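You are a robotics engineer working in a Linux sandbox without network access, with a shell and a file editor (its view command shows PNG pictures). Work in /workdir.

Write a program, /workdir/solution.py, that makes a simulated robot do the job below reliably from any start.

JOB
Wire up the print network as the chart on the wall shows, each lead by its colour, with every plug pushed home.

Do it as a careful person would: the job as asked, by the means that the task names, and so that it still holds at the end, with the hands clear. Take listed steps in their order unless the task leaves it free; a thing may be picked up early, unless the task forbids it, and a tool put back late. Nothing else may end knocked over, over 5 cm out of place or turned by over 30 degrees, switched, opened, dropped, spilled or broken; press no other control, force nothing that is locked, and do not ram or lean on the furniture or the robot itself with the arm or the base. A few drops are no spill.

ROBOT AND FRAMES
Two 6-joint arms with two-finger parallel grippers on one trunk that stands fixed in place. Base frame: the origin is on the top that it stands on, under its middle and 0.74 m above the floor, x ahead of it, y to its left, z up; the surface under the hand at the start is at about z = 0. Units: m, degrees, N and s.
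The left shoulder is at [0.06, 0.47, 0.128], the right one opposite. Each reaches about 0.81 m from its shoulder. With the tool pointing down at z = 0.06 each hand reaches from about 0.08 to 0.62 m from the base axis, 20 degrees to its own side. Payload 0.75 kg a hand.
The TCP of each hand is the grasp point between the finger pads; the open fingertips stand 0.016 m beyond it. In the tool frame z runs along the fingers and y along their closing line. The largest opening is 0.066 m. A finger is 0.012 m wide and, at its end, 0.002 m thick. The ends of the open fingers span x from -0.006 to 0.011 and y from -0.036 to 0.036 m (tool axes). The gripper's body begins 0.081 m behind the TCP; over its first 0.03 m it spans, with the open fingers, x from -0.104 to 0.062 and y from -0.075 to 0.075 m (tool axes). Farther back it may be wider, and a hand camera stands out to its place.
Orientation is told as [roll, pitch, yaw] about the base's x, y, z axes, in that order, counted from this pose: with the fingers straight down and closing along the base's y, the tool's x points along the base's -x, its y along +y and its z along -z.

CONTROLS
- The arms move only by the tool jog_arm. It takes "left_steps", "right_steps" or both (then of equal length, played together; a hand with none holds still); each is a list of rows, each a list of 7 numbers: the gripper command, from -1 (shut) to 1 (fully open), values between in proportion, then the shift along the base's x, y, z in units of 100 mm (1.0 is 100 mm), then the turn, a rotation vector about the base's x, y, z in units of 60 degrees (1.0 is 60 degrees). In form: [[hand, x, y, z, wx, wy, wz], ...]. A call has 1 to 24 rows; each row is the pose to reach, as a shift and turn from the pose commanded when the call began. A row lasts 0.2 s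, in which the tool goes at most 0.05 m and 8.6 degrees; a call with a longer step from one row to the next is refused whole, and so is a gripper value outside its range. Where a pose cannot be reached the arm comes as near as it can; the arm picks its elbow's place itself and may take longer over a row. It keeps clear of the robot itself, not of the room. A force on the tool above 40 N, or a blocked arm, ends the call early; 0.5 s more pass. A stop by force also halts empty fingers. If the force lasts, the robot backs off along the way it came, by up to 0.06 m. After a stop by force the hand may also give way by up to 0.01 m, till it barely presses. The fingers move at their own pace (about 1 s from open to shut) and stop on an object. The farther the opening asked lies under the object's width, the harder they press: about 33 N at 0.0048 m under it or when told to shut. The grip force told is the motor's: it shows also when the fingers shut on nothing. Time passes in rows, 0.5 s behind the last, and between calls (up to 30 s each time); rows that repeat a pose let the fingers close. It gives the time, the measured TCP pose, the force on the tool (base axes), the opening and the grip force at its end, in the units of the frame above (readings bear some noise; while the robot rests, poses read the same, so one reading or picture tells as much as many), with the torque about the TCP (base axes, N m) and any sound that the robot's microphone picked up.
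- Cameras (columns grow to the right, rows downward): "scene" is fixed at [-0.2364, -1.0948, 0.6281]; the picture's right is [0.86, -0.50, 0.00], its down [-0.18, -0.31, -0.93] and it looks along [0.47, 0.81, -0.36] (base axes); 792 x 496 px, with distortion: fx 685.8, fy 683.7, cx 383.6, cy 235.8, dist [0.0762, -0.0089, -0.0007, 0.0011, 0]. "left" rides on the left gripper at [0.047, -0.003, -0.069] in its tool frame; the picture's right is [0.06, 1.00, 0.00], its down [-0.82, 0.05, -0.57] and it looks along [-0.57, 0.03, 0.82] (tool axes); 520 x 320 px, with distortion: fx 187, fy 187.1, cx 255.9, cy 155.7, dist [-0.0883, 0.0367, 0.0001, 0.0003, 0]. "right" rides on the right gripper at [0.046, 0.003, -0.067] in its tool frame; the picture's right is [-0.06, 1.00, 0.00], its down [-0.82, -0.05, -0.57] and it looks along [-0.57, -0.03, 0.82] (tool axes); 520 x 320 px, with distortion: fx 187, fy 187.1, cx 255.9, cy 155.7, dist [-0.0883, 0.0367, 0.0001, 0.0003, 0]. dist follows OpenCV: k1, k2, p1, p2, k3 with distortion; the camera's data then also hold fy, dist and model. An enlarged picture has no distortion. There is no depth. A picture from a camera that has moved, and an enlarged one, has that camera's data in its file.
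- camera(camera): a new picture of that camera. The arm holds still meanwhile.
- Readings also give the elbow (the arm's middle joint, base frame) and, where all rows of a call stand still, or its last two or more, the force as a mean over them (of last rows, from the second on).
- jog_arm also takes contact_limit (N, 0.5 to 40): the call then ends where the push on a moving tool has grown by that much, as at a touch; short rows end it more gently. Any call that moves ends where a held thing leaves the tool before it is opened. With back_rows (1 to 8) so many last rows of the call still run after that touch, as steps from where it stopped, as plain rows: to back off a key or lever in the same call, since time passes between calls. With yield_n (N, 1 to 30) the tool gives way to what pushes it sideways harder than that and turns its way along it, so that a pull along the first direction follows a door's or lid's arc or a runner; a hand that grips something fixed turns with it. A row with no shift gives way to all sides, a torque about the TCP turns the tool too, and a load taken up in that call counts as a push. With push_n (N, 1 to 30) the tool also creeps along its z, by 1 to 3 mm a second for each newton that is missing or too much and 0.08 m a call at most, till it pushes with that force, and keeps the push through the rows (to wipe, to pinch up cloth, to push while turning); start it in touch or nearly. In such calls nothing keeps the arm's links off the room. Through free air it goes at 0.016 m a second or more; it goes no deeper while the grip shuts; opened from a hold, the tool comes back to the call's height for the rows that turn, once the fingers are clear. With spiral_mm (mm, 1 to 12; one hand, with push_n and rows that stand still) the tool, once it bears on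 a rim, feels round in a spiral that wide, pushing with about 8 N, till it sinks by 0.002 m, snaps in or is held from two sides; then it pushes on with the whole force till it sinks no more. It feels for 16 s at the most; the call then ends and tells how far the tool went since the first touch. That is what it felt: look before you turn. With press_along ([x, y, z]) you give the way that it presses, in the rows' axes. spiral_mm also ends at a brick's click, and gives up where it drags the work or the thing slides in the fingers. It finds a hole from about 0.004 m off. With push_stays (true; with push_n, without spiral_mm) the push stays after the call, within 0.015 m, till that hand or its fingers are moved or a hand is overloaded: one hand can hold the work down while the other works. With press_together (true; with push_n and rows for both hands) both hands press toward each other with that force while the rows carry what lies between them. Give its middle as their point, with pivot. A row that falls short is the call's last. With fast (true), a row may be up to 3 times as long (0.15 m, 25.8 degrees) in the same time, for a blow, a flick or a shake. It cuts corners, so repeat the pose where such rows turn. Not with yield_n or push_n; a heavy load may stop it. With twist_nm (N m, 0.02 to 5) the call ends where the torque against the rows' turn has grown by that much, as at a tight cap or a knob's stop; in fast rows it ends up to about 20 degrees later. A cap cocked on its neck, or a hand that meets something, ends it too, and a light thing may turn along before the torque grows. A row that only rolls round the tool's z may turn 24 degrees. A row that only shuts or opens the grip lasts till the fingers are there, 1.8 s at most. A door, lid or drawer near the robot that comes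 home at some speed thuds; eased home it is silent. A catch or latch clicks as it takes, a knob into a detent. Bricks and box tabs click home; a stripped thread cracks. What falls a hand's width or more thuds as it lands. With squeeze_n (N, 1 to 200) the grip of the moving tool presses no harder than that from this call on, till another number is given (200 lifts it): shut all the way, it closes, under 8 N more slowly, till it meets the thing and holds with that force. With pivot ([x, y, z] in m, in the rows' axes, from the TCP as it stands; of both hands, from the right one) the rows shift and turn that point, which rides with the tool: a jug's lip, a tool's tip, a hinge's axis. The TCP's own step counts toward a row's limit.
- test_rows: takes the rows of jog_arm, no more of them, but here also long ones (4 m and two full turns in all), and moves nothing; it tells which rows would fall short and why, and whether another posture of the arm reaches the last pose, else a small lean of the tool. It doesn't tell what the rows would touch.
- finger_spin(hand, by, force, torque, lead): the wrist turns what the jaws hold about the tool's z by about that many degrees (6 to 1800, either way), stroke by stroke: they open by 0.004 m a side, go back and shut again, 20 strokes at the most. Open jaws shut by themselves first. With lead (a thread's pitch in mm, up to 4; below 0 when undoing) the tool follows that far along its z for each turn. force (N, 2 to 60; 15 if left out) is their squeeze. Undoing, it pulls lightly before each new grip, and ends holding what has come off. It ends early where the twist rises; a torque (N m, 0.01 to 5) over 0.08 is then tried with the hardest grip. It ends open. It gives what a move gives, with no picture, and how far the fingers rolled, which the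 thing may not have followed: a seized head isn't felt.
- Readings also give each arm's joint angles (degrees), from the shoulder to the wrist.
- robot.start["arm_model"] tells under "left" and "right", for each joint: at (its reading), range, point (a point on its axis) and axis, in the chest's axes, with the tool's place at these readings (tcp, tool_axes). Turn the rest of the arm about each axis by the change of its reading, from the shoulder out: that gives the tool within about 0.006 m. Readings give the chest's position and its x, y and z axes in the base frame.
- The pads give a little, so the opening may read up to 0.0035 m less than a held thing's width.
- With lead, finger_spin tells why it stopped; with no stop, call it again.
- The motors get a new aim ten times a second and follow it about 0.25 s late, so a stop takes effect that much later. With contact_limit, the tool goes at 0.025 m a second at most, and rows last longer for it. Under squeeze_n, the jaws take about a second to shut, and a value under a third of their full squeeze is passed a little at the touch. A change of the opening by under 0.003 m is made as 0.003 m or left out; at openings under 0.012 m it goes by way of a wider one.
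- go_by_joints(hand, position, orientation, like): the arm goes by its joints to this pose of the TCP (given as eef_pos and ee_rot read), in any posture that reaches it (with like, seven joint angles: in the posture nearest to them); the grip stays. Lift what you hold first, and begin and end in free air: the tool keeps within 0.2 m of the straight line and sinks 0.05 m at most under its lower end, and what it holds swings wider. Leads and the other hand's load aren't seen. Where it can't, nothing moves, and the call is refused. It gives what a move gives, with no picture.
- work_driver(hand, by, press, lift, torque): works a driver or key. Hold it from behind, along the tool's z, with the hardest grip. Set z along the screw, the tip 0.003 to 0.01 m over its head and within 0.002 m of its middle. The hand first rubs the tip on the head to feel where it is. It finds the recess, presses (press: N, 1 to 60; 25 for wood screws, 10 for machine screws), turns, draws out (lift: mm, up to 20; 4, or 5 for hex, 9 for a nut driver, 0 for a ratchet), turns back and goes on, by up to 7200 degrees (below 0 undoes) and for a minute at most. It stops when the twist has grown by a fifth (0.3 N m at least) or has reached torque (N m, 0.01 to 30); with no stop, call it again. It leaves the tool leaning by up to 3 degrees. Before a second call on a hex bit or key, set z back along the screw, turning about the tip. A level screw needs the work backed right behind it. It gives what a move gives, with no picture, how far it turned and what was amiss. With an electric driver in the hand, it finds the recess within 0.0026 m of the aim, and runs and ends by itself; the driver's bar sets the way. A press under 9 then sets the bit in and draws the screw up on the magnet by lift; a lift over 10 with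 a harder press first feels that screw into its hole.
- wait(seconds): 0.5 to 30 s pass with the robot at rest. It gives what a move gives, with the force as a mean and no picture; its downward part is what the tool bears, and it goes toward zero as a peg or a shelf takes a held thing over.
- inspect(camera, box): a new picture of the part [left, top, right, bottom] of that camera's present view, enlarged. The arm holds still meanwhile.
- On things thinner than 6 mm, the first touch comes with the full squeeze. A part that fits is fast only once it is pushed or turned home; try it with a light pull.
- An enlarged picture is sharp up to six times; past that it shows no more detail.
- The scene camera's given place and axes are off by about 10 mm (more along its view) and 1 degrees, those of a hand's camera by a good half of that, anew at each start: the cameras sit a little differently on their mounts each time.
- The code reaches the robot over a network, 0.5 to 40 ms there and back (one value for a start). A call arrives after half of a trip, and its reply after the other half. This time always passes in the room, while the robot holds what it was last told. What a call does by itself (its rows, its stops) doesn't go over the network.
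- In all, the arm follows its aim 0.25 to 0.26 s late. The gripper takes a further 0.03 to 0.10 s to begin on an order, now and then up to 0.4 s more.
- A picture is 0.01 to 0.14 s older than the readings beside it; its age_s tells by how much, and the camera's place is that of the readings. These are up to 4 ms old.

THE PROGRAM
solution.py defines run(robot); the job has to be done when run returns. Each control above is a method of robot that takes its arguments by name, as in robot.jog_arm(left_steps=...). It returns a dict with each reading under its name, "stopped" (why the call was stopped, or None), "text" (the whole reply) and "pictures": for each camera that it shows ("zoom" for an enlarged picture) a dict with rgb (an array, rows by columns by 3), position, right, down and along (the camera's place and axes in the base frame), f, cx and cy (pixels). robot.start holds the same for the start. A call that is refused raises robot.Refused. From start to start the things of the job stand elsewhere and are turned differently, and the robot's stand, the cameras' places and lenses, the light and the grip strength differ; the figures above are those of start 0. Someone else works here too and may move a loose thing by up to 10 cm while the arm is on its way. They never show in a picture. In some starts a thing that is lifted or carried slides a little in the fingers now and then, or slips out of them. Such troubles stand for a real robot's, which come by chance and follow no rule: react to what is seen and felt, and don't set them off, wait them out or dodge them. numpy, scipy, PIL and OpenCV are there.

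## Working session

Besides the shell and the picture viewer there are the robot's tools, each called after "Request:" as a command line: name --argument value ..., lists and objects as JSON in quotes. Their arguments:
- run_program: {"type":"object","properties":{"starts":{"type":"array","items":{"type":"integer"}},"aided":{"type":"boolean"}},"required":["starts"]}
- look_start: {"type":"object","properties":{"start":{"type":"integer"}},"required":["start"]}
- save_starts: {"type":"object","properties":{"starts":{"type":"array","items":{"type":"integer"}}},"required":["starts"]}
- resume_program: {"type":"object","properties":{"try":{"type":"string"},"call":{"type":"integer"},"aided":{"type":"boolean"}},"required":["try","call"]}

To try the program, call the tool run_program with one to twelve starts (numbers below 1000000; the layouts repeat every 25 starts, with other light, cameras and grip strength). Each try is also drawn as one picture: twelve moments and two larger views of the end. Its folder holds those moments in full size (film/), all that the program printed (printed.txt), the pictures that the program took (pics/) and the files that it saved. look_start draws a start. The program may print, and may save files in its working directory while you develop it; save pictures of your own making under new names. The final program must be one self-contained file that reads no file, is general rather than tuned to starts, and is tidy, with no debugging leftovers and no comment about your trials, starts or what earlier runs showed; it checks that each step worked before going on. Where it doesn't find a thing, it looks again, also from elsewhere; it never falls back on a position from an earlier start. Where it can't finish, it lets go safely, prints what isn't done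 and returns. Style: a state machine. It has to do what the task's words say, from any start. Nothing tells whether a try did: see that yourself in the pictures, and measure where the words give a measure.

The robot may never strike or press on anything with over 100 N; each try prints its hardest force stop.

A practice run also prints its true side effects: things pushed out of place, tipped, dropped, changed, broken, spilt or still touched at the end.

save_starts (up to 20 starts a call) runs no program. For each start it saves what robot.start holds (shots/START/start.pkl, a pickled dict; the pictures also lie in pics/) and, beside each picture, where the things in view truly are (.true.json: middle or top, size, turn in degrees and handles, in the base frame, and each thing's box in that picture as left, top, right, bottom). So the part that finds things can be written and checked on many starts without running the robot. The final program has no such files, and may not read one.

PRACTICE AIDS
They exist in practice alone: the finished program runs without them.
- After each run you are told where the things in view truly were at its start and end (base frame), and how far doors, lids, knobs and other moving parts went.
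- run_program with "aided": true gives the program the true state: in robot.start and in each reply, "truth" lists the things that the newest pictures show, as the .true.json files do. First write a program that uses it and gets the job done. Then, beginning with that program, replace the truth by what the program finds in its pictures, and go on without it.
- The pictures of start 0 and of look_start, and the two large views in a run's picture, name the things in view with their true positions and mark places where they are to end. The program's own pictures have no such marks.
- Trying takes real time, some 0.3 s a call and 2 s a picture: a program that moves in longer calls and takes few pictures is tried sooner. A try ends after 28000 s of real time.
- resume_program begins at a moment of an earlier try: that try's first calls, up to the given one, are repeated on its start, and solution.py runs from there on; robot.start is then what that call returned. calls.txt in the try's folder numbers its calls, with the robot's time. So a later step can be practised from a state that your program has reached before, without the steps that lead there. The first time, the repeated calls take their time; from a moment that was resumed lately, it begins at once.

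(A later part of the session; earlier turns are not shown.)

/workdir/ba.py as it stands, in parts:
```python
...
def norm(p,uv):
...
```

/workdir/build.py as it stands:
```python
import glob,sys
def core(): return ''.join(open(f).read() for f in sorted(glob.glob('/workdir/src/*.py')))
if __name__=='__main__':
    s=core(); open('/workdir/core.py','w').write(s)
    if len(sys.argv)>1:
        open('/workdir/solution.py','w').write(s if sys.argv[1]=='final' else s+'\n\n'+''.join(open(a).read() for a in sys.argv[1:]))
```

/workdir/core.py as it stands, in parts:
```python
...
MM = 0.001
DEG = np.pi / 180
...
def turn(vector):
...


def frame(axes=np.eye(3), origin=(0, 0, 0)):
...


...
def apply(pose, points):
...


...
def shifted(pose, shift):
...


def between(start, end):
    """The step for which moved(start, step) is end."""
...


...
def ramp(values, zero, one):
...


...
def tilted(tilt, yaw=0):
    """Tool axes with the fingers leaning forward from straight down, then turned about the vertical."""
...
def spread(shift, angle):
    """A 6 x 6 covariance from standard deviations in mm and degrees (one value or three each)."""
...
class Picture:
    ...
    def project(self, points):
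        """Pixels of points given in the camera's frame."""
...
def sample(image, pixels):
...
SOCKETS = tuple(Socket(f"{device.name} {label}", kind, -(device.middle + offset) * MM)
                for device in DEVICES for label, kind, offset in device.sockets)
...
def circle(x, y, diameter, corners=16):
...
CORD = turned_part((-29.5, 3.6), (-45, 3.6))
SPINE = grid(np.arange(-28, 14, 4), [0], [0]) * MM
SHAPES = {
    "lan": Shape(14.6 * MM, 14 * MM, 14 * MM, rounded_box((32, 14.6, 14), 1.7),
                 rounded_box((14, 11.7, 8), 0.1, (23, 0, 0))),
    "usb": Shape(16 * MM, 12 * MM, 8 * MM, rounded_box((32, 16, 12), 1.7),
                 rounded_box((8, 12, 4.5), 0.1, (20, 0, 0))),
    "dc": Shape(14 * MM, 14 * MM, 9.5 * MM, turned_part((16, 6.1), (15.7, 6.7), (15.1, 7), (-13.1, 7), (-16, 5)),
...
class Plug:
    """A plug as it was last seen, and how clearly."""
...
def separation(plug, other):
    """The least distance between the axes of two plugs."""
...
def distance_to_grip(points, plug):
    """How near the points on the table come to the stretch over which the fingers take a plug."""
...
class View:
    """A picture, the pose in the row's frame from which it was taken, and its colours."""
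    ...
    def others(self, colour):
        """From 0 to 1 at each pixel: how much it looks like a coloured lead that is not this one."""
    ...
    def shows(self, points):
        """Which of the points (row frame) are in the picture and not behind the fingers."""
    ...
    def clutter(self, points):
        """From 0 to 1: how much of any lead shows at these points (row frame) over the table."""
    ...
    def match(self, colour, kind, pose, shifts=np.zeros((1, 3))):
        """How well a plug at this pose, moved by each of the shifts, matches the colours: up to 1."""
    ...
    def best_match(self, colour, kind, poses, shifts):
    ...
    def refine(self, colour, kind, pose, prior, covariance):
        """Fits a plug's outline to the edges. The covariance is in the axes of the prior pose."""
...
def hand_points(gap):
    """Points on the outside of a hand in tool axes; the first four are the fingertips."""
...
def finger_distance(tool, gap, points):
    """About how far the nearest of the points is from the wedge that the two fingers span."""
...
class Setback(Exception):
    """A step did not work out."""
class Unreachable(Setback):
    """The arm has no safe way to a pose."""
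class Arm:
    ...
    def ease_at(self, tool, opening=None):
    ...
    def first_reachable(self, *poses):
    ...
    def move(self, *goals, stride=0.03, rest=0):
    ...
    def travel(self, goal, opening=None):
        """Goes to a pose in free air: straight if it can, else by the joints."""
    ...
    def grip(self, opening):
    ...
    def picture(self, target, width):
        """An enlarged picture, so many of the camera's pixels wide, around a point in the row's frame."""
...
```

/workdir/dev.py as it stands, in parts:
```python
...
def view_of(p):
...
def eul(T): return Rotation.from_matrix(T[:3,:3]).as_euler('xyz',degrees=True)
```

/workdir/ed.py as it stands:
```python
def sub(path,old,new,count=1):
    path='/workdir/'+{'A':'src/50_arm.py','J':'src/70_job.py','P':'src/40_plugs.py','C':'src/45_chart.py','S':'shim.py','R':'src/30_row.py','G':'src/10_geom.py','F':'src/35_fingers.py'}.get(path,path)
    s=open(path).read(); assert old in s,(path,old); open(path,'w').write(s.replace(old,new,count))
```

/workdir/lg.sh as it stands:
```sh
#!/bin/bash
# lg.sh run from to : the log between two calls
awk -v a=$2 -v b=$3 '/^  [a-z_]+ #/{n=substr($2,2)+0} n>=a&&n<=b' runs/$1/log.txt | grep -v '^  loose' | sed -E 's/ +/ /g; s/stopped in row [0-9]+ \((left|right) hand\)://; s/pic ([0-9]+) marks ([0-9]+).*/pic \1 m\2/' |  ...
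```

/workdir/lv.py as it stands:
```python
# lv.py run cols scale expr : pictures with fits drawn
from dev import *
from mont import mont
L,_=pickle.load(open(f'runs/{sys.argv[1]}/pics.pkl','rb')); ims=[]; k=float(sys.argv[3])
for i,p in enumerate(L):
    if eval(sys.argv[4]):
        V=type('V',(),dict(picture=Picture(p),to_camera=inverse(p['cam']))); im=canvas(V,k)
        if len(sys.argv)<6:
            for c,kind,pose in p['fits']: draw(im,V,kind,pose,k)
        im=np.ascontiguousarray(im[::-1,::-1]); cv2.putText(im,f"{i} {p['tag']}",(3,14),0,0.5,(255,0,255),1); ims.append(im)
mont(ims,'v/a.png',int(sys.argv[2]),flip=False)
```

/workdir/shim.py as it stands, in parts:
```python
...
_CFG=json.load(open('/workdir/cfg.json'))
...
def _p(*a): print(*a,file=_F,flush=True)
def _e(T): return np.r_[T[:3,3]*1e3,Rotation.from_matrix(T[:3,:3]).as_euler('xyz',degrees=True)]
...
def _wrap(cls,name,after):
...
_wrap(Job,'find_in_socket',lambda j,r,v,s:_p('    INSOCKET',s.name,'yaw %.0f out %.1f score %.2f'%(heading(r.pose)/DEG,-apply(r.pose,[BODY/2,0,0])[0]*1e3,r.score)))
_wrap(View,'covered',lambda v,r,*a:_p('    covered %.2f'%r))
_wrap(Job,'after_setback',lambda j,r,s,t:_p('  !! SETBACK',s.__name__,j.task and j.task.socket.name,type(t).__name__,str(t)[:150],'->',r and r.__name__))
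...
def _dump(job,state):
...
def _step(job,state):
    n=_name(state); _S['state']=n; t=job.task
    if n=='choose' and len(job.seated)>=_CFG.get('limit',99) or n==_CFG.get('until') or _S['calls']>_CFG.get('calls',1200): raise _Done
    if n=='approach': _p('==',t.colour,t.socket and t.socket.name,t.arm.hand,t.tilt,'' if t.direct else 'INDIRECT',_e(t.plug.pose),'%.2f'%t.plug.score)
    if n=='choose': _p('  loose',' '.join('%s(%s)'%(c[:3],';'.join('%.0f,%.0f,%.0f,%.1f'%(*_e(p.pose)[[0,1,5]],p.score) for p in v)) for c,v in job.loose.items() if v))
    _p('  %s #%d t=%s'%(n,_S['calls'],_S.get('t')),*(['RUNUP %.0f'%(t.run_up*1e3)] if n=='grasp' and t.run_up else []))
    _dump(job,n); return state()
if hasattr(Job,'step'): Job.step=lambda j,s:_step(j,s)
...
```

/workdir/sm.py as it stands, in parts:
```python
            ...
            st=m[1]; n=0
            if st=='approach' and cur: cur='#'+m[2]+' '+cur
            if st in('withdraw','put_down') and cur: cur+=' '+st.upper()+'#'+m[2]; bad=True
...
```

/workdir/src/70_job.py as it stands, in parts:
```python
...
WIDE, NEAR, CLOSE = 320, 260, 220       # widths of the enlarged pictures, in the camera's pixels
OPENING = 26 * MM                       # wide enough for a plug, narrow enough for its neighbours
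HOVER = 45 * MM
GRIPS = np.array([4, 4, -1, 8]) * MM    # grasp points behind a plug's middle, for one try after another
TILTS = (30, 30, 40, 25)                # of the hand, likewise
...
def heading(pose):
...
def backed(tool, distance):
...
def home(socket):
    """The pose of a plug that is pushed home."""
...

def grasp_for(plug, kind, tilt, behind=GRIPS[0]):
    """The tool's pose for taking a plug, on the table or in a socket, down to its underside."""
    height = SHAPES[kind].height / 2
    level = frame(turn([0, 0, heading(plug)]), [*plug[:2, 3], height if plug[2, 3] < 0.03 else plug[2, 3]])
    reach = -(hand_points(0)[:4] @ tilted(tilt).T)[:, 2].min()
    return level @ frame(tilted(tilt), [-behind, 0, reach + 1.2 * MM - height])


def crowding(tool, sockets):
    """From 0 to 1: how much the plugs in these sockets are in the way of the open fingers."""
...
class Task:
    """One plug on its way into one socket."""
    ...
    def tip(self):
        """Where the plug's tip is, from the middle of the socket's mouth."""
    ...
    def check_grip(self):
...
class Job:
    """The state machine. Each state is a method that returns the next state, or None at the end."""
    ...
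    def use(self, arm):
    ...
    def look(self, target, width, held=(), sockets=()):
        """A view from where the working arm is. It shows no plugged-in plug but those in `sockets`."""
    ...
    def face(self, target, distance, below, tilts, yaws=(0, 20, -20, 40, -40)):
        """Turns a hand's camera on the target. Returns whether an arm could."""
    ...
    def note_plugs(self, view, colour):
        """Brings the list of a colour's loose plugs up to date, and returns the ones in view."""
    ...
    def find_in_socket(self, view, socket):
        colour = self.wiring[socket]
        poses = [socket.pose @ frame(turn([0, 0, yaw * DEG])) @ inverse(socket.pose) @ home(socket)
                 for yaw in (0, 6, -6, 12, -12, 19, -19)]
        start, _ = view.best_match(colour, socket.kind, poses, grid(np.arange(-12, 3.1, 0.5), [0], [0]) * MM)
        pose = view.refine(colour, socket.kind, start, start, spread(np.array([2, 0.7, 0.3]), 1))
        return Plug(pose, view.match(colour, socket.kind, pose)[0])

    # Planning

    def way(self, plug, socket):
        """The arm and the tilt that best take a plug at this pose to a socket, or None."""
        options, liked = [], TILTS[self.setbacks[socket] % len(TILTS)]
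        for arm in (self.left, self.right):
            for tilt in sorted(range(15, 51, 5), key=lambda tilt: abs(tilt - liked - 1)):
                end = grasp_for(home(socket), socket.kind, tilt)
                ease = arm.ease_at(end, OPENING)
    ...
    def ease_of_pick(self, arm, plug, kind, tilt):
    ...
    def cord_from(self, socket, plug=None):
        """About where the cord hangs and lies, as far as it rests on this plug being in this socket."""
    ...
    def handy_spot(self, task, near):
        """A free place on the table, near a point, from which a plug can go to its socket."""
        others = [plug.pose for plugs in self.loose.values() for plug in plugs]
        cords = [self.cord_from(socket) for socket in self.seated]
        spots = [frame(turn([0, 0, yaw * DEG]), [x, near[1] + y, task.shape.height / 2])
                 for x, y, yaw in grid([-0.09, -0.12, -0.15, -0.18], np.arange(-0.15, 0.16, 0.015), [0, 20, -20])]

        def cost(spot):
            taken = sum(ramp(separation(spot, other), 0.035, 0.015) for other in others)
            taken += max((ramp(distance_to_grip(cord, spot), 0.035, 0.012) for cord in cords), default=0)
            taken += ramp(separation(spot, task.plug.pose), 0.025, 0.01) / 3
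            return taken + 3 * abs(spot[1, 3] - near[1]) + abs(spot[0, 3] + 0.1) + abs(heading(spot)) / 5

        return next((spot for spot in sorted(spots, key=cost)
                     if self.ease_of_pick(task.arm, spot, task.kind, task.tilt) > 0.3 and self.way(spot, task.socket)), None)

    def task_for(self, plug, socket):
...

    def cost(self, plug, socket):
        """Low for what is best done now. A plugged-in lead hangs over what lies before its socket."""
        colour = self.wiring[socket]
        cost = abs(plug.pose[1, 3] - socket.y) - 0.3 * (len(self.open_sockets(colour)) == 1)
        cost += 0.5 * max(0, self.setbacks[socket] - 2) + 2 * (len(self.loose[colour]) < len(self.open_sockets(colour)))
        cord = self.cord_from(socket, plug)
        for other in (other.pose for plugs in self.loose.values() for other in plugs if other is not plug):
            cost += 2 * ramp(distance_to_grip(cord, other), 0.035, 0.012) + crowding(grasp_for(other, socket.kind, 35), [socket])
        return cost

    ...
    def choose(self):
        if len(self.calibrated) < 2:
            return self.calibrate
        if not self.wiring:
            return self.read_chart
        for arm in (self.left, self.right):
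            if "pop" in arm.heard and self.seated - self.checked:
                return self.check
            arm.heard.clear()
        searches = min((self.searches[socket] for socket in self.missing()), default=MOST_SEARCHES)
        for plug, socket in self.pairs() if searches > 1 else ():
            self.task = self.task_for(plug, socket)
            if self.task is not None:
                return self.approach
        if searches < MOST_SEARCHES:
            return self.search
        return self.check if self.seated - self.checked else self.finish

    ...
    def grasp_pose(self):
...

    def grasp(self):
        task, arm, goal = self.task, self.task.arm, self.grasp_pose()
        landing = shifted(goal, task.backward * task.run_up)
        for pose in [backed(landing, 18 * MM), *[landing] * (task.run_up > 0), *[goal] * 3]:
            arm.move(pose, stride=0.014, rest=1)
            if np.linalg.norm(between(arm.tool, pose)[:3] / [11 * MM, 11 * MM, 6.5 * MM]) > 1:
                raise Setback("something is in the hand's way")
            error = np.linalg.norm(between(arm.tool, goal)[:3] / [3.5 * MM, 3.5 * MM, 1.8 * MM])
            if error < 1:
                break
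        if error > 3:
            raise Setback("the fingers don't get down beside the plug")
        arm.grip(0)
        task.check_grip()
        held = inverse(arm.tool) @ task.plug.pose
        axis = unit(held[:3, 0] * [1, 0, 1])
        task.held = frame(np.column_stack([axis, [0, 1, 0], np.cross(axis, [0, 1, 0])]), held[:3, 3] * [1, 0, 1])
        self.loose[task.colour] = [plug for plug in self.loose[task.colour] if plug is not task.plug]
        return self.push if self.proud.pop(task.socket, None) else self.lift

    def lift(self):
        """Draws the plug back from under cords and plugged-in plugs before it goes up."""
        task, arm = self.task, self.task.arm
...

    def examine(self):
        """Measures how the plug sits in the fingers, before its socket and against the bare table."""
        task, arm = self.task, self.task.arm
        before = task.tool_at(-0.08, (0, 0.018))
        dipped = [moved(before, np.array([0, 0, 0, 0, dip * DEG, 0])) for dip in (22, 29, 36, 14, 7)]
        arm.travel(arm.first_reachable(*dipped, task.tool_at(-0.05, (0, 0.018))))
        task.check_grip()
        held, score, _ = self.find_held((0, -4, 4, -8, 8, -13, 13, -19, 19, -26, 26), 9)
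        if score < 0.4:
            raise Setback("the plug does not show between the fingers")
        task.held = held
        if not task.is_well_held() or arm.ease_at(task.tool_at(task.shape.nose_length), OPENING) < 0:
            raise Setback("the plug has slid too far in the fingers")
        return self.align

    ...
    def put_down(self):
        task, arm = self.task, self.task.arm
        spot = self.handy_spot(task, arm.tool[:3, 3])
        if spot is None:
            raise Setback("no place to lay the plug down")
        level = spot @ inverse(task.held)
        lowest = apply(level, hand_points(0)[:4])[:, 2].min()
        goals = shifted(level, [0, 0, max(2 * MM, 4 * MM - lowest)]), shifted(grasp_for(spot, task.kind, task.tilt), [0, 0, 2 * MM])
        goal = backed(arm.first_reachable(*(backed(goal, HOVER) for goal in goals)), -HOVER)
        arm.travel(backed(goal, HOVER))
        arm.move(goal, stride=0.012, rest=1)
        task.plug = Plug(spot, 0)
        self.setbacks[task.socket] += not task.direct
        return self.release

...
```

View /workdir/v/a.png

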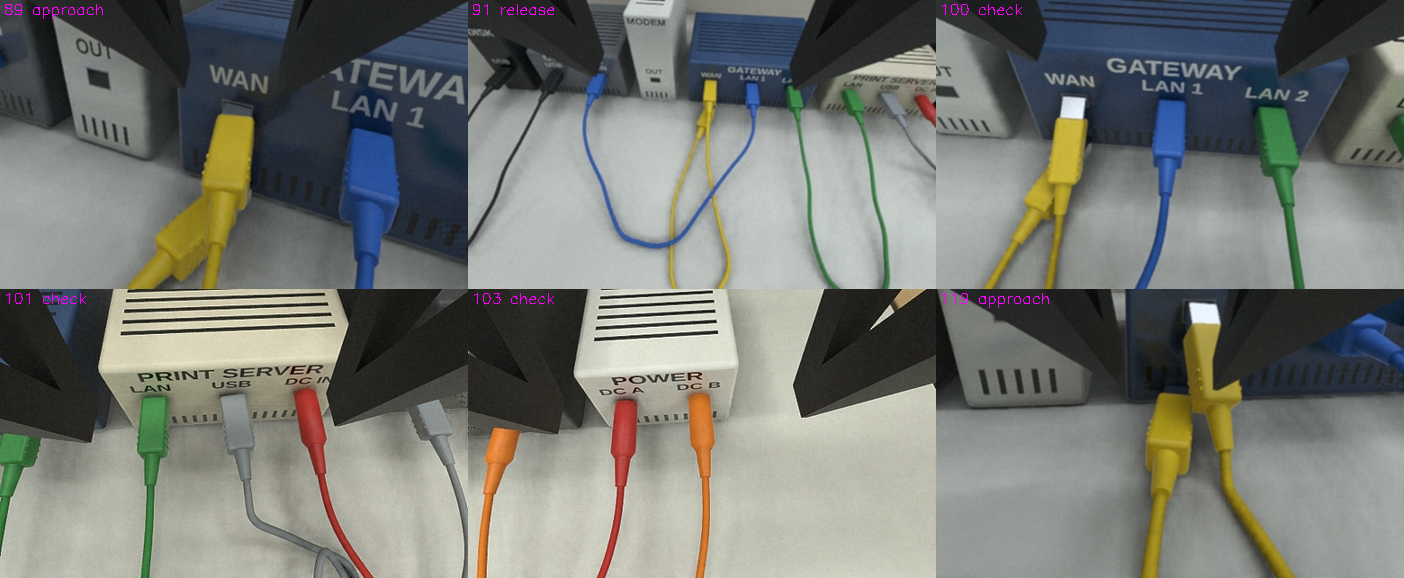

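```bash
cd /workdir && rm -rf src_037 && cp -r src src_037 && sed -n 292,304p src/70_job.py && cat > e1.py <<'EOF'
from ed import sub
sub('P','''    def plug_score(self''','''    def follow_cord(self, colour, pose, steps=12):
        """Points on the cord, 6 mm apart from a plug's boot on: for each a pose, and how well it shows."""
        likeness = self.likeness(colour) * self.table
        passable = np.maximum(likeness, 0.5 * np.maximum(self.others(colour), self.hidden))
        bends = np.arange(-24, 25, 6) * DEG
        paths, scores = np.array([[[*apply(pose, [-31 * MM, 0, 0]), heading(pose)]]]), np.zeros(1)

        def across(image, ends):
            aside = np.c_[-np.sin(ends[:, 3]), np.cos(ends[:, 3]), 0 * ends[:, 3]] * 2 * MM
            points = apply(self.to_camera, [ends[:, :3] + side * aside for side in (-1, 0, 1)])
            return sample(image, self.picture.project(points)).mean(axis=0)

        for _ in range(steps):
            paths, bend = np.repeat(paths, len(bends), axis=0), np.tile(bends, len(paths))
            x, y, z, yaw = paths[:, -1].T + np.outer([0, 0, 0, 1], bend)
            ends = np.c_[x - 6 * MM * np.cos(yaw), y - 6 * MM * np.sin(yaw), np.maximum(z - 3 * MM, 3 * MM), yaw]
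            scores = np.repeat(scores, len(bends)) + across(passable, ends) - 3 * bend ** 2
            best = np.argsort(-scores)[:300]
            paths, scores = np.concatenate([paths, ends[:, None]], axis=1)[best], scores[best]
        return [(frame(turn([0, 0, end[3]]), end[:3]), shown)
                for end, shown in zip(paths[0], across(likeness, paths[0]))][1:]

    def plug_score(self''')
sub('J','''def heading(pose):
    return np.arctan2(pose[1, 0], pose[0, 0])


''','')
sub('G','''def grid(*axes):''','''def heading(pose):
    return np.arctan2(pose[1, 0], pose[0, 0])


def grid(*axes):''')
sub('J','''def crowding(tool, sockets):
    """From 0 to 1: how much the plugs in these sockets are in the way of the open fingers."""
    distances = [finger_distance(tool, OPENING, apply(home(socket), SPINE - [15 * MM, 0, 0])) for socket in sockets]
    return ramp(min(distances, default=1), 12 * MM, 0)
''','''def crowding(tool, sockets):
    """From 0 to 1: how much the plugs in these sockets are in the way of the open fingers."""
    spines = [apply(home(socket), SPINE - [15 * MM, 0, 0]) for socket in sockets]
    return ramp(min((finger_distance(tool, OPENING, spine) for spine in spines), default=1), 12 * MM, 0)
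''')
sub('J','''    latched: bool = False ''','''    by_cord: bool = False       # the fingers can't get at it where it is
    latched: bool = False ''')
sub('J','''        start, _ = view.best_match(colour, socket.kind, poses, grid(np.arange(-12, 3.1, 0.5), [0], [0]) * MM)
        pose = view.refine(colour, socket.kind, start, start, spread(np.array([2, 0.7, 0.3]), 1))
        return Plug(pose, view.match(colour, socket.kind, pose)[0])
''','''        start, _ = view.best_match(colour, socket.kind, poses, grid(np.arange(-12, 3.1, 0.5), [0], [0]) * MM)
        pose = view.refine(colour, socket.kind, start, start, spread(np.array([2, 0.7, 0.3]), 1))
        level = Plug(pose, view.match(colour, socket.kind, pose)[0])
        poses = [socket.pose @ frame(turn([0, 0, yaw]) @ turn([0, -pitch, 0])) @ frame(origin=-SHAPES[socket.kind].tip)
                 for yaw, pitch in grid(np.arange(-24, 25, 8), [22, 32, 42]) * DEG]
        leaning = Plug(*view.best_match(colour, socket.kind, poses, grid([-3, -1, 1], [-2, 0, 2], [-4, -2, 0]) * MM))
        return leaning if leaning.score > level.score + 0.12 else level
''')
EOF
python3 e1.py && python3 build.py && cat > t5.py <<'EOF'
from dev import *
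import glob,re
W=dict(zip(SOCKETS,'black black blue yellow yellow blue green green grey red grey orange red orange'.split()))
J=type('J',(),dict(wiring=W))()
bm=View.best_match; R=[]
def f(*a): r=bm(*a); R.append(r); return r
View.best_match=f
rows=[]
for d in sorted(glob.glob('runs/037_*')):
    L,_=pickle.load(open(d+'/pics.pkl','rb')); cur=None; V=None
    for l in open(d+'/log.txt'):
        m=re.match(r'    pic (\d+)',l)
        if m: cur=int(m[1]); V=None
        m=re.match(r'    INSOCKET (.*) yaw (\S+) out (\S+) score (\S+)',l)
        if m:
            p=L[cur]; V=V or view_of(p); s=[s for s in SOCKETS if s.name==m[1]][0]
            t=time.time(); g=Job.find_in_socket(J,V,s); t=time.time()-t
            rows.append((R[-1][1]-float(m[4]),d[5:],cur,m[1],m[3],m[4],eul(R[-1][0]).round(),t))
for r in sorted(rows,key=lambda r:-r[0])[:26]: print('%.2f'%r[0],*r[1:-1],'%.2fs'%r[-1])
print(len(rows))
EOF
python3 t5.py
```

```text
    def task_for(self, plug, socket):
        colour, way = self.wiring[socket], self.way(plug.pose, socket)
        if way is not None:
            under = any(distance_to_grip(self.cord_from(other), plug.pose) < 0.011
                        for other in self.seated if self.wiring[other] == colour)
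            return Task(colour, socket, plug, *way, direct=socket in self.proud or not under,
                        latched=socket in self.proud and self.failed_checks[socket] in (1, 3))
        picks = [(self.ease_of_pick(arm, plug.pose, socket.kind, tilt) - abs(tilt - 15) / 100, arm, tilt)
                 for arm in (self.left, self.right) for tilt in range(-20, 61, 10)]
        ease, arm, tilt = max(picks, key=lambda pick: pick[0])
        return Task(colour, socket, plug, arm, tilt, direct=False) if ease > -0.3 and socket not in self.proud else None

0.28 037_start19 113 GATEWAY WAN 11.9 0.51 [  0. -22.   0.] 0.17s
0.24 037_start19 104 GATEWAY WAN 12.2 0.53 [  0. -22.   0.] 0.17s
0.24 037_start19 117 GATEWAY WAN 10.6 0.47 [  0. -22.   8.] 0.17s
0.19 037_start19 109 GATEWAY WAN 16.8 0.61 [  0. -22.   0.] 0.17s
0.17 037_start19 111 GATEWAY WAN 12.2 0.62 [  0. -22.   0.] 0.15s
0.16 037_start19 115 GATEWAY WAN 13.9 0.54 [  0. -22.   8.] 0.17s
0.16 037_start19 106 GATEWAY WAN 16.5 0.63 [  0. -22.   0.] 0.15s
0.01 037_start19 100 GATEWAY WAN 10.6 0.65 [  0. -32.   0.] 0.18s
0.01 037_start21 83 DISK USB 1.0 0.79 [ -0. -42. -24.] 0.20s
-0.01 037_start17 87 DISK USB 0.8 0.64 [ -0. -42. -24.] 0.20s
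-0.01 037_start16 82 DISK USB 0.4 0.62 [ -0. -42. -24.] 0.20s
-0.01 037_start20 83 DISK USB 1.7 0.66 [ -0. -42. -24.] 0.22s
-0.02 037_start18 82 DISK USB 0.5 0.66 [ -0. -42. -24.] 0.19s
-0.02 037_start15 79 DISK USB 0.4 0.62 [ -0. -42. -24.] 0.21s
-0.03 037_start19 83 DISK USB 0.3 0.61 [ -0. -42. -24.] 0.19s
-0.03 037_start22 84 DISK USB 0.9 0.68 [ -0. -42. -24.] 0.22s
-0.04 037_start19 129 DISK USB 0.2 0.64 [ -0. -42. -24.] 0.21s
-0.04 037_start19 99 GATEWAY WAN 10.5 0.65 [ -0. -42.  -8.] 0.16s
-0.04 037_start19 98 DISK USB 0.3 0.63 [ -0. -42. -24.] 0.22s
-0.05 037_start18 79 DISK USB 0.5 0.62 [ -0. -42. -24.] 0.20s
-0.05 037_start16 82 COMPUTER USB 0.9 0.66 [  0. -32.   0.] 0.04s
-0.05 037_start15 79 COMPUTER USB 0.8 0.63 [  0. -32.   0.] 0.04s
-0.06 037_start24 79 DISK USB 0.6 0.66 [ -0. -42. -24.] 0.22s
-0.06 037_start23 77 DISK USB 0.1 0.77 [ -0. -42. -24.] 0.23s
-0.06 037_start19 84 GATEWAY WAN 3.2 0.51 [  0. -22.  16.] 0.16s
-0.07 037_start22 90 DISK USB 0.8 0.72 [ -0. -42. -24.] 0.21s
197
```

```bash
cd /workdir && cat > e2.py <<'EOF'
from ed import sub
s=open('src/70_job.py').read()
a=s.index("        level = Plug(pose, view.match(colour, socket.kind, pose)[0])"); b=s.index("    # Planning")
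s=s[:a]+"        return Plug(pose, view.match(colour, socket.kind, pose)[0])\n\n"+s[b:]
a=s.index("    def task_for(self"); b=s.index("    def cost(self, plug, socket)")
s=s[:a]+'''    def task_for(self, plug, socket):
        colour, way = self.wiring[socket], self.way(plug.pose, socket)
        if socket in self.proud:
            return way and Task(colour, socket, plug, *way, by_cord=plug.pose[2, 0] > 0.3,
                                latched=self.failed_checks[socket] in (1, 3))
        picks = ((self.ease_of_pick(arm, plug.pose, socket.kind, tilt) - abs(tilt - 15) / 100, arm, tilt)
                 for arm in (self.left, self.right) for tilt in range(-20, 61, 10))
        arm, tilt = way or max(picks, key=lambda pick: pick[0])[1:]
        under = any(distance_to_grip(self.cord_from(other), plug.pose) < 0.011
                    for other in self.seated if self.wiring[other] == colour)
        awkward = self.ease_of_pick(arm, plug.pose, socket.kind, tilt) < 0.21 or self.setbacks[socket] % 4 == 3
        return Task(colour, socket, plug, arm, tilt, direct=bool(way) and not under, by_cord=awkward)

'''+s[b:]
a=s.index("    def examine(self)")
s=s[:a]+'''    def cord_grasp(self, view):
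        """The arm and its pose that best take the cord: near the plug, and clear of all else."""
        task, options = self.task, []
        fingers = grid([-5, 2, 9], [-11, -8, 8, 11], [8, 16]) * MM
        for index, (point, shown) in enumerate(view.follow_cord(task.colour, task.plug.pose)):
            for tilt in (30, 15, 45, 0) if shown > 0.4 else ():
                grasp = shifted(grasp_for(point, task.kind, tilt, 8 * MM), [0, 0, -1.2 * MM])
                cost = crowding(shifted(grasp, [0.015, 0, 0]), self.seated) + 4 * view.clutter(apply(grasp, fingers)) \\
                    + 0.04 * index + abs(tilt - 30) / 150 + 60 * (point[2, 3] - 3 * MM) - shown
                options += [(cost + 0.2 * (arm is not task.arm), arm, grasp) for arm in (self.left, self.right)]
        for _, arm, grasp in sorted(options, key=lambda option: option[0]):
            if min(arm.ease_at(pose, NARROW) for pose in (grasp, backed(grasp, HOVER))) > 0.3:
                return arm, grasp
        raise Setback("no place to take the cord")

    def take_cord(self):
        """Looks from the side that shows the cord apart from its other end, then takes it."""
        task = self.task
        self.checked.clear()
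        self.proud.pop(task.socket, None)
        ends = [other.y for other in self.seated if self.wiring[other] == task.colour]
        target = apply(task.plug.pose, [-0.05, 0, 0])
        aside = np.array([0, sum(np.copysign(0.05, target[1] - y) for y in ends), 0])
        if not any(self.face(target + shift, 0.21, 16, (0, 10, -10, 20)) for shift in (aside, 0)):
            raise Unreachable("no view of the cord")
        view = self.look(target, NEAR)
        seen = [plug for plug in self.note_plugs(view, task.colour) if separation(plug.pose, task.plug.pose) < 8 * MM]
        task.plug = seen[0] if seen and task.plug.pose[2, 0] < 0.3 else task.plug
        self.loose[task.colour] = [plug for plug in self.loose[task.colour] if plug is not task.plug]
        task.arm, grasp = self.cord_grasp(view)
        arm = self.use(task.arm)
        arm.opening = NARROW
        arm.travel(arm.first_reachable(backed(grasp, 2 * HOVER), backed(grasp, HOVER)))
        self.descend([backed(grasp, 18 * MM)], grasp)
        if not 2 * MM < arm.gap < 7 * MM:
            raise Setback("the fingers don't hold the cord")
        return self.drag

    def drag(self):
        """Draws the plug along the table, back first and then aside, to where it can be taken."""
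        task, arm = self.task, self.task.arm
        start = arm.tool
        trail = np.linalg.norm(start[:2, 3] - task.plug.pose[:2, 3])
        task.tilt = TILTS[0]
        spot = self.handy_spot(task, task.plug.pose[:3, 3])
        goal = arm.first_reachable(*(shifted(grasp_for(spot, task.kind, tilt, trail), [0, 0, 5 * MM])
                                     for tilt in (30, 15, 0)))
        back = shifted(start, [np.clip(goal[0, 3] - start[0, 3], -0.03, 0), 0, 5 * MM])
        arm.move(shifted(start, [0, 0, 5 * MM]), back, goal, stride=0.012, rest=1)
        task.plug = Plug(spot, 0)
        self.setbacks[task.socket] += 1
        return self.release

'''+s[a:]
open('src/70_job.py','w').write(s)
sub('J','''        task, arm, goal = self.task, self.task.arm, self.grasp_pose()
        landing = shifted(goal, task.backward * task.run_up)
        for pose in [backed(landing, 18 * MM), *[landing] * (task.run_up > 0), *[goal] * 3]:
''','''        arm = self.task.arm
        for pose in [*waypoints, *[goal] * 3]:
''')
sub('J','''    def grasp(self):
''','''    def descend(self, waypoints, goal):
        """Lowers the open fingers, checking that nothing holds them up, and shuts them."""
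''')
sub('J','''        arm.grip(0)
        task.check_grip()
        held''','''        arm.grip(0)

    def grasp(self):
        task, arm, goal = self.task, self.task.arm, self.grasp_pose()
        landing = shifted(goal, task.backward * task.run_up)
        self.descend([backed(landing, 18 * MM), *[landing] * (task.run_up > 0)], goal)
        if task.socket in self.proud and not task.gripped:
            self.proud[task.socket] = Plug(leaning(task.socket), 0)
        task.check_grip()
        held''')
sub('J','''def grasp_for(plug''','''def leaning(socket):
    """The pose of a plug that has come out and hangs by its tip."""
    return socket.pose @ frame(turn([0, -25 * DEG, 0])) @ frame(origin=-SHAPES[socket.kind].tip)


def grasp_for(plug''')
sub('J','''HOVER = 45''','''NARROW = 18 * MM                        # for a cord
HOVER = 45''')
sub('J','''                return self.approach
''','''                return self.take_cord if self.task.by_cord else self.approach
''')
sub('J','''        return next((spot for spot in sorted(spots, key=cost)
                     if self.ease_of_pick(task.arm, spot, task.kind, task.tilt) > 0.3 and self.way(spot, task.socket)), None)
''','''        for spot in sorted(spots, key=cost):
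            if self.ease_of_pick(task.arm, spot, task.kind, task.tilt) > 0.3 and self.way(spot, task.socket):
                return spot
        raise Setback("no place to lay the plug down")
''')
sub('J','''        if spot is None:
            raise Setback("no place to lay the plug down")
''','')
sub('S',"if n=='approach': _p('==',t.colour,t.socket and t.socket.name,t.arm.hand,t.tilt,'' if t.direct else 'INDIRECT'","if n in('approach','take_cord'): _p('==',t.colour,t.socket and t.socket.name,t.arm.hand,t.tilt,'INDIRECT-CORD' if t.by_cord else '' if t.direct else 'INDIRECT'")
sub('S',"_wrap(View,'covered'","""def _fc(v,r,*a,**k): _LOG[-1]['cord']=r; _p('    cord',' '.join('%.0f'%(9*x[1]) for x in r))
_wrap(View,'follow_cord',_fc)
def _cg(j,r,v): _LOG[-1]['grip']=r[1]; _p('    cordgrasp',r[0].hand,_e(r[1]@frame(tilted(0).T)))
_wrap(Job,'cord_grasp',_cg)
_wrap(Job,'descend',lambda j,r,w,g:_p('    descended',between(g,j.task.arm.tool)[:3]*1e3,'gap %.1f'%(j.task.arm.gap*1e3)) if j.task.by_cord else 0)
_wrap(Job,'handy_spot',lambda j,r,*a:_p('    spot',_e(r)[[0,1,5]]))
_wrap(View,'covered'""")
sub('S',"    _dump(job,n); return state()","    if n=='approach' and _CFG.get('dragall') and not job.setbacks[t.socket]: t.by_cord=True; return job.take_cord\n    _dump(job,n); return state()")
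sub('sm.py',"if st=='approach' and cur:","if st in('approach','take_cord') and cur:")
sub('lv.py',"        im=np.asc","""            for T,sh in p.get('cord',()): cv2.circle(im,np.int32(V.picture.project(apply(V.to_camera,T[:3,3]))*k),2,(255,0,255),-1)
            if 'grip' in p:
                for u in V.picture.project(apply(V.to_camera@p['grip'],hand_points(NARROW)[:4])): cv2.circle(im,np.int32(u*k),3,(255,255,0),-1)
        im=np.asc""")
EOF
python3 e2.py && python3 build.py shim.py && echo '{"resume":["037_start19",363],"state":"choose"}' > cfg.json
```

```text
(no output)
```

Request:
resume_program --try "037_start19" --call 363

```text
start 19: the program ran to its end; ended at 665 s after 72 calls; force stops 0; side effects: none; picture: runs/038_start19/film.png
truly, at the start (base frame, m): black usb lead middle [0.277, 0.376, 0.003]; black usb plug middle [0.394, 0.393, 0.006], turned -95.0 degrees; black usb plug middle [0.389, 0.339, 0.006], turned -95.0 degrees; blue network lead middle [0.264, 0.204, 0.003]; blue network plug middle [0.374, 0.251, 0.007], turned -78.0 degrees; blue network plug middle [0.383, 0.199, 0.007], turned -80.0 degrees; yellow network lead middle [0.235, 0.117, 0.003]; yellow network plug middle [0.353, 0.106, 0.007], turned -107.0 degrees; yellow network plug middle [0.345, 0.07, 0.007], turned -107.0 degrees; green network lead middle [0.273, -0.016, 0.003]; green network plug middle [0.393, -0.006, 0.007], turned -98.0 degrees; green network plug middle [0.385, -0.059, 0.007], turned -98.0 degrees; grey usb lead middle [0.276, -0.126, 0.003]; grey usb plug middle [0.391, -0.101, 0.006], turned -91.0 degrees; grey usb plug middle [0.39, -0.155, 0.006], turned -91.0 degrees; red power lead middle [0.169, -0.101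, 0.004]
truly, at the end (base frame, m): black usb lead middle [0.337, 0.349, 0.026]; black usb plug middle [0.449, 0.384, 0.047], turned -90.0 degrees; black usb plug middle [0.448, 0.311, 0.046], turned -89.0 degrees; blue network lead middle [0.347, 0.15, 0.026]; blue network plug middle [0.451, 0.251, 0.045], turned -89.0 degrees; blue network plug middle [0.451, 0.047, 0.046], turned -91.0 degrees; yellow network lead middle [0.338, 0.13, 0.021]; yellow network plug middle [0.451, 0.176, 0.046], turned -90.0 degrees; yellow network plug middle [0.451, 0.101, 0.045], turned -90.0 degrees; green network lead middle [0.337, -0.042, 0.023]; green network plug middle [0.451, -0.007, 0.045], turned -90.0 degrees; green network plug middle [0.452, -0.08, 0.046], turned -90.0 degrees; grey usb lead middle [0.375, -0.186, 0.025]; grey usb plug middle [0.449, -0.128, 0.046], turned -85.0 degrees; grey usb plug middle [0.449, -0.244, 0.046], turned -89.0 degrees; red power lead middle [0.346, -0.27, 0.024]
```

```bash
cd /workdir && ./lg.sh 038_start19 363 395 150 | head -40; python3 lv.py 038_start19 3 0.9 'i<3'
```

```text
 choose #363 t=None
== yellow MODEM OUT left 30 INDIRECT-CORD [-35.6 72.1 7. 0.3 -0.2 -14.2] 0.93
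 take_cord #363 t=None
 pic 0 m0
 cord 7 7 7 7 7 6 7 7 7 7 7 7
 cordgrasp left [-85.2 84.8 17.6 0. -30. -14.6]
 descended [ 0.8 -0.9 -0.3] gap 2.7
 drag #369 t=574.6
 spot [-90. 102. 0.]
 release #370 t=577.0
 pic 1 m708
 choose #374 t=581.7
== yellow MODEM OUT left 30 [-67.7 126.4 7. 0.1 -0.1 21.2] 0.95
 approach #374 t=581.7
 pic 2 m234
 grasp #377 t=585.2
 #378 err [-9. -1.6 14.1] F [-1.3 0.7 2.8] gap 25.7 
 #379 err [-0.4 0.4 -0.9] F [-4.5 6.1 3.5] gap 25.7 
 #380 err [ 0.7 -0.6 -0.6] F [-3.7 3.3 1.8] gap 13.7 
 lift #380 t=589.1
 pic 3 m162
 covered 0.00
 examine #382 t=591.3
 pic 4 m171
 held [ 3.4 -0.1 -10.1 0.1 1.7 0.1] 0.91 was 0.86 [ 3.5 -10.1 -0.3] gap 13.7 32.8
 align #384 t=593.6
 #385 tip [-37.8 -1.7 16.4 0. -0.6 -0.4] F [ 1. -2.4 4.1] gap 13.7 
 #386 tip [-16.7 -0.5 2.3 0. 0.2 -0.1] F [-5.1 4.9 -0.1] gap 13.7 
 pic 5 m390
 held [ 3. -0.3 -9.8 -0.6 0.5 -0. ] 0.87 was 0.91 [ 3.4 -10.1 1.7] gap 13.7 33.0
 #388 tip [-8.3 1.1 3.6 0. 0.2 -0.1] F [-6.8 6.4 -0.4] gap 13.7 
 #389 tip [-4.2 0.4 2.3 -0.2 -0.2 0.1] F [-4.5 5.8 2.5] gap 13.7 
 #390 tip [-3.1 -0.2 2.2 0.2 -0. -0.1] F [-5. 6.7 -0.2] gap 13.7 
 #391 tip [-1.6 0.8 1.6 0.1 0.1 -0.2] F [-5.1 5.5 1.3] gap 13.7 
 enter #391 t=600.5
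 #392 tip [ 7.2 -0.3 0.3 -0.3 1. 0.2] F [-2.2 2.3 -0.1] gap 13.7 the left went: [0.0051, -0.0002, 0.0002]  it sank and bears again, or is held from tw
 push #392 t=610.6
 #393 tip [ 7.1 -0.2 0.5 -0.3 0.4 0.8] F [-11.5 -0.6 0.5] gap 13.7 
 #394 tip [ 9.9 0.2 0.5 0. 0.1 -0.2] F [-14.6 1. -4.6] gap 13.7 heard: snap
 #395 tip [10.1 0. 0.4 0. 0.1 -0.2] F [-0.1 2.3 -3.7] gap 13.7 
```

View /workdir/v/a.png

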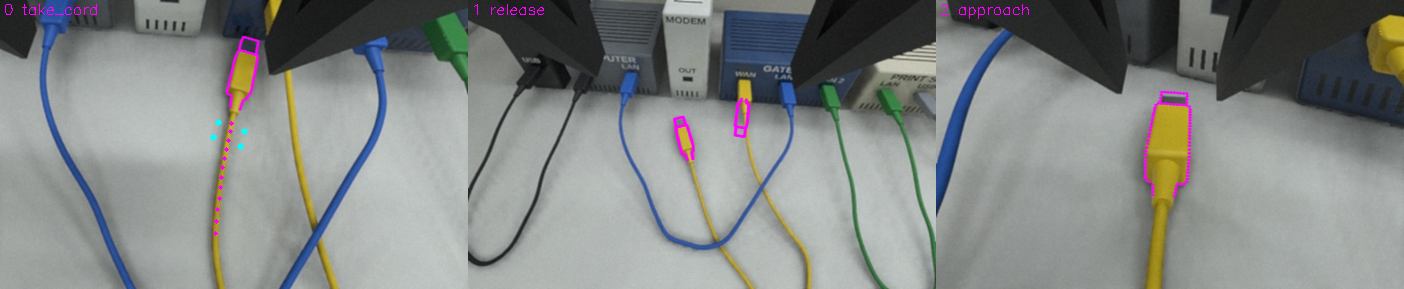

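```bash
cd /workdir && python3 - <<'EOF'
from ed import sub
sub('J','if not 2 * MM < arm.gap < 7 * MM:','if not 1.2 * MM < arm.gap < 7 * MM:')
EOF
python3 build.py shim.py && echo '{"resume":["037_start19",453],"state":"choose"}' > cfg.json; grep -h -A1 "the fingers don't hold" runs/037*/log.txt | head -3;  grep -h -B1 "the fingers don't hold" runs/037*/log.txt | grep gap | cut -c1-90
```

```text
  !! SETBACK grasp GATEWAY WAN Setback the fingers don't hold the plug -> release
  release #460 t=689.1
--
    #460 err [ 0.   2.  -0.2] F [-6.   8.   1.3] gap 0.0 
    #471 err [ 1.4 -0.4  1.7] F [ 3.1 -3.1 -3.8] gap 0.0 
    #483 err [-1.1  1.5 -0.5] F [-0.7  0.3  2.1] gap 0.0 
    #493 err [-0.1 -0.6  1.2] F [-2.8  5.3  1. ] gap 0.0 
    #503 err [ 0.3  0.  -0.7] F [-4.9  7.4  1.4] gap 0.0 
    #513 err [-0.2 -0.5 -0.2] F [-4.8  5.5  1.4] gap 0.0 
    #524 err [ 2.1 -1.   0.3] F [ 3.1 -4.1 -4.2] gap 0.0 
    #340 err [ 0.7  1.9 -0.4] F [ 6.3 -4.5 -0.7] gap 7.4 
```

Request:
resume_program --try "037_start19" --call 453

```text
start 19: the program ran to its end; ended at 833 s after 104 calls; force stops 1, the hardest at 64 N; side effects: none; picture: runs/039_start19/film.png
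truly, at the start (base frame, m): black usb lead middle [0.277, 0.376, 0.003]; black usb plug middle [0.394, 0.393, 0.006], turned -95.0 degrees; black usb plug middle [0.389, 0.339, 0.006], turned -95.0 degrees; blue network lead middle [0.264, 0.204, 0.003]; blue network plug middle [0.374, 0.251, 0.007], turned -78.0 degrees; blue network plug middle [0.383, 0.199, 0.007], turned -80.0 degrees; yellow network lead middle [0.235, 0.117, 0.003]; yellow network plug middle [0.353, 0.106, 0.007], turned -107.0 degrees; yellow network plug middle [0.345, 0.07, 0.007], turned -107.0 degrees; green network lead middle [0.273, -0.016, 0.003]; green network plug middle [0.393, -0.006, 0.007], turned -98.0 degrees; green network plug middle [0.385, -0.059, 0.007], turned -98.0 degrees; grey usb lead middle [0.276, -0.126, 0.003]; grey usb plug middle [0.391, -0.101, 0.006], turned -91.0 degrees; grey usb plug middle [0.39, -0.155, 0.006], turned -91.0 degrees; red power lead middle [0.169, -0.101, 0.004]
truly, at the end (base frame, m): black usb lead middle [0.337, 0.349, 0.026]; black usb plug middle [0.449, 0.384, 0.047], turned -90.0 degrees; black usb plug middle [0.448, 0.311, 0.046], turned -89.0 degrees; blue network lead middle [0.346, 0.151, 0.026]; blue network plug middle [0.451, 0.251, 0.046], turned -88.0 degrees; blue network plug middle [0.451, 0.049, 0.046], turned -93.0 degrees; yellow network lead middle [0.339, 0.143, 0.023]; yellow network plug middle [0.451, 0.176, 0.046], turned -90.0 degrees; yellow network plug middle [0.451, 0.102, 0.045], turned -90.0 degrees; green network lead middle [0.337, -0.042, 0.023]; green network plug middle [0.451, -0.007, 0.045], turned -90.0 degrees; green network plug middle [0.452, -0.08, 0.046], turned -90.0 degrees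; grey usb lead middle [0.375, -0.186, 0.025]; grey usb plug middle [0.449, -0.128, 0.046], turned -85.0 degrees; grey usb plug middle [0.449, -0.244, 0.046], turned -89.0 degrees; red power lead middle [0.346, -0.27, 0.024]
grasp (GATEWAY WAN): the fingers don't hold the plug
examine (GATEWAY WAN): the plug has slid too far in the fingers
```

```bash
cd /workdir && python3 sm.py 039 v | cut -c1-250; grep -E '^    (cord|descended|spot)' runs/039*/log.txt; python3 lv.py 039_start19 3 0.9 'p["tag"] in ("take_cord",) or p["tag"]=="release" and i<9'; echo '{"dragall":1}' > cfg.json
```

```text
### 039_start19 ['END 833.3 557 seated 14 checked 14']
#453 yellow GATEWAY WAN left 40 (-26,49,45;11) 0.65 !!grasp: the fingers don't hold the plug
#464 yellow GATEWAY WAN left 25 INDIRECT-CORD (-27,54,32;0) 0.00
#475 yellow MODEM OUT left 30 (-70,73,7;-22) 0.89 h(1.6,-11.5,1.7|0.97) at(-1.4,0.8,1.9) E:sank(7.,-0.7,0.5) push2->(11.1,-0.4,0.8)
#501 yellow GATEWAY WAN left 30 (-97,32,7;-74) 0.62 RU12 h(5.5,-4.3,-14.5|0.78) !!examine: the plug has slid too far in the fingers PUT_DOWN#516
#522 yellow GATEWAY WAN left 20 (-66,61,7;-49) 0.95 h(5.,-10.5,2.4|0.89) at(-2.8,1.2,1.5) E:sank(6.8,-0.3,0.6) push2->(11.4,-0.,0.8)
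  check 14 
    cord 6 6 7 7 7 7 7 8 8 7 6 0
    cordgrasp left [-98.6  46.7  17.6   0.  -30.   12. ]
    descended [-0.5 -1.3 -0.1] gap 2.0
    spot [-90.  99.   0.]
    spot [-90.   84.6   0. ]
```

View /workdir/v/a.png

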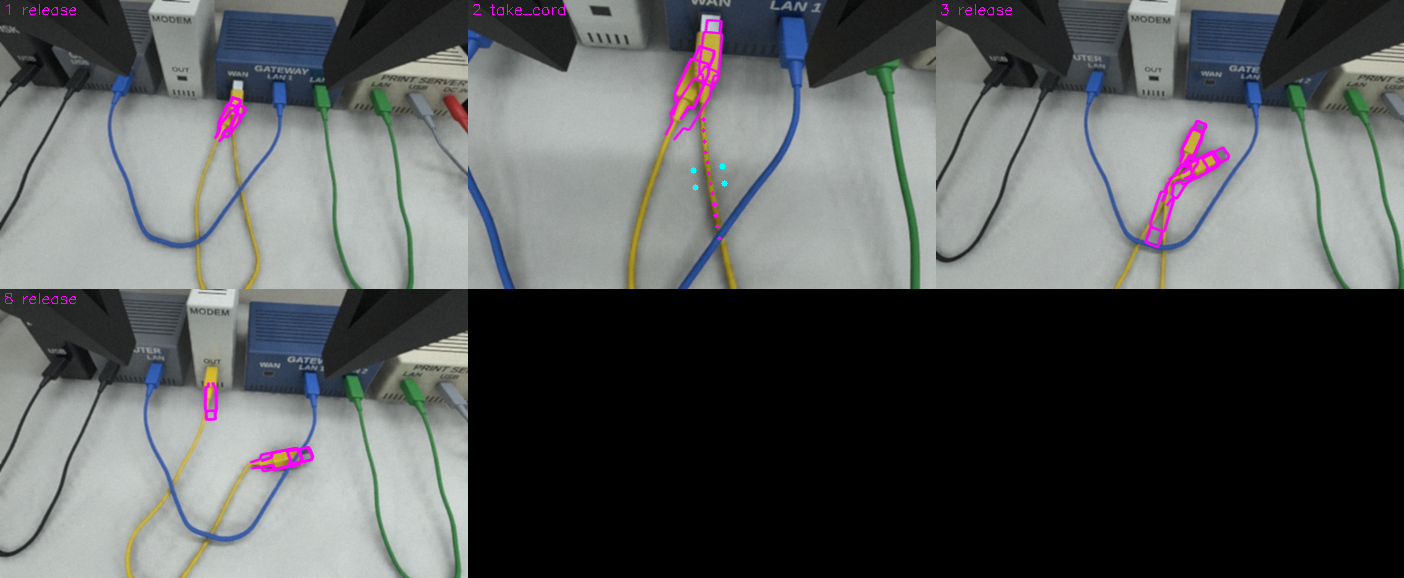

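Request:
run_program --starts '[26,28]'

```text
start 26: the program ran to its end; ended at 824 s after 526 calls; force stops 0; side effects: none; picture: runs/040_start26/film.png
truly, at the start (base frame, m): black usb lead middle [0.325, 0.383, 0.003]; black usb plug middle [0.438, 0.419, 0.006], turned -80.0 degrees; black usb plug middle [0.441, 0.366, 0.006], turned -86.0 degrees; blue network lead middle [0.281, 0.275, 0.005]; blue network plug middle [0.398, 0.315, 0.007], turned -77.0 degrees; blue network plug middle [0.395, 0.266, 0.008], turned -80.0 degrees; yellow network lead middle [0.356, 0.277, 0.003]; yellow network plug middle [0.474, 0.257, 0.007], turned -114.0 degrees; yellow network plug middle [0.453, 0.207, 0.007], turned -113.0 degrees; green network lead middle [0.332, 0.127, 0.003]; green network plug middle [0.445, 0.087, 0.007], turned -123.0 degrees; green network plug middle [0.416, 0.041, 0.007], turned -123.0 degrees; grey usb lead middle [0.257, -0.055, 0.003]; grey usb plug middle [0.374, -0.042, 0.006], turned -97.0 degrees; grey usb plug middle [0.368, -0.095, 0.006], turned -97.0 degrees; red power lead middle [0.294, -0.166, 0.003]
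truly, at the end (base frame, m): black usb lead middle [0.387, 0.395, 0.026]; black usb plug middle [0.499, 0.434, 0.046], turned -90.0 degrees; black usb plug middle [0.499, 0.361, 0.047], turned -90.0 degrees; blue network lead middle [0.398, 0.198, 0.027]; blue network plug middle [0.501, 0.301, 0.046], turned -90.0 degrees; blue network plug middle [0.501, 0.097, 0.046], turned -90.0 degrees; yellow network lead middle [0.388, 0.181, 0.021]; yellow network plug middle [0.501, 0.226, 0.046], turned -90.0 degrees; yellow network plug middle [0.501, 0.151, 0.046], turned -90.0 degrees; green network lead middle [0.387, 0.004, 0.022]; green network plug middle [0.501, 0.043, 0.045], turned -90.0 degrees; green network plug middle [0.501, -0.03, 0.045], turned -89.0 degrees; grey usb lead middle [0.39, -0.138, 0.025]; grey usb plug middle [0.499, -0.076, 0.047], turned -90.0 degrees; grey usb plug middle [0.499, -0.194, 0.046], turned -90.0 degrees; red power lead middle [0.397, -0.222, 0.027]

start 28: the program ran to its end; ended at 836 s after 535 calls; force stops 0; side effects: none; picture: runs/040_start28/film.png
truly, at the start (base frame, m): black usb lead middle [0.319, 0.43, 0.003]; black usb plug middle [0.437, 0.438, 0.006], turned -100.0 degrees; black usb plug middle [0.428, 0.385, 0.006], turned -100.0 degrees; blue network lead middle [0.284, 0.231, 0.003]; blue network plug middle [0.381, 0.302, 0.007], turned -67.0 degrees; blue network plug middle [0.402, 0.252, 0.007], turned -67.0 degrees; yellow network lead middle [0.364, 0.172, 0.003]; yellow network plug middle [0.484, 0.186, 0.007], turned -97.0 degrees; yellow network plug middle [0.477, 0.132, 0.007], turned -97.0 degrees; green network lead middle [0.313, 0.068, 0.003]; green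 network plug middle [0.432, 0.087, 0.007], turned -94.0 degrees; green network plug middle [0.428, 0.034, 0.007], turned -94.0 degrees; grey usb lead middle [0.292, -0.097, 0.004]; grey usb plug middle [0.384, -0.02, 0.006], turned -57.0 degrees; grey usb plug middle [0.401, -0.064, 0.006], turned -58.0 degrees; red power lead middle [0.291, -0.16, 0.003]
truly, at the end (base frame, m): black usb lead middle [0.387, 0.398, 0.026]; black usb plug middle [0.498, 0.434, 0.047], turned -90.0 degrees; black usb plug middle [0.499, 0.361, 0.047], turned -90.0 degrees; blue network lead middle [0.395, 0.203, 0.027]; blue network plug middle [0.5, 0.301, 0.046], turned -89.0 degrees; blue network plug middle [0.5, 0.099, 0.046], turned -95.0 degrees; yellow network lead middle [0.388, 0.197, 0.021]; yellow network plug middle [0.501, 0.226, 0.045], turned -90.0 degrees; yellow network plug middle [0.501, 0.151, 0.046], turned -90.0 degrees; green network lead middle [0.388, 0.003, 0.023]; green network plug middle [0.501, 0.043, 0.046], turned -90.0 degrees; green network plug middle [0.501, -0.03, 0.046], turned -90.0 degrees; grey usb lead middle [0.389, -0.136, 0.026]; grey usb plug middle [0.499, -0.076, 0.047], turned -90.0 degrees; grey usb plug middle [0.499, -0.194, 0.047], turned -90.0 degrees; red power lead middle [0.396, -0.218, 0.025]
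```

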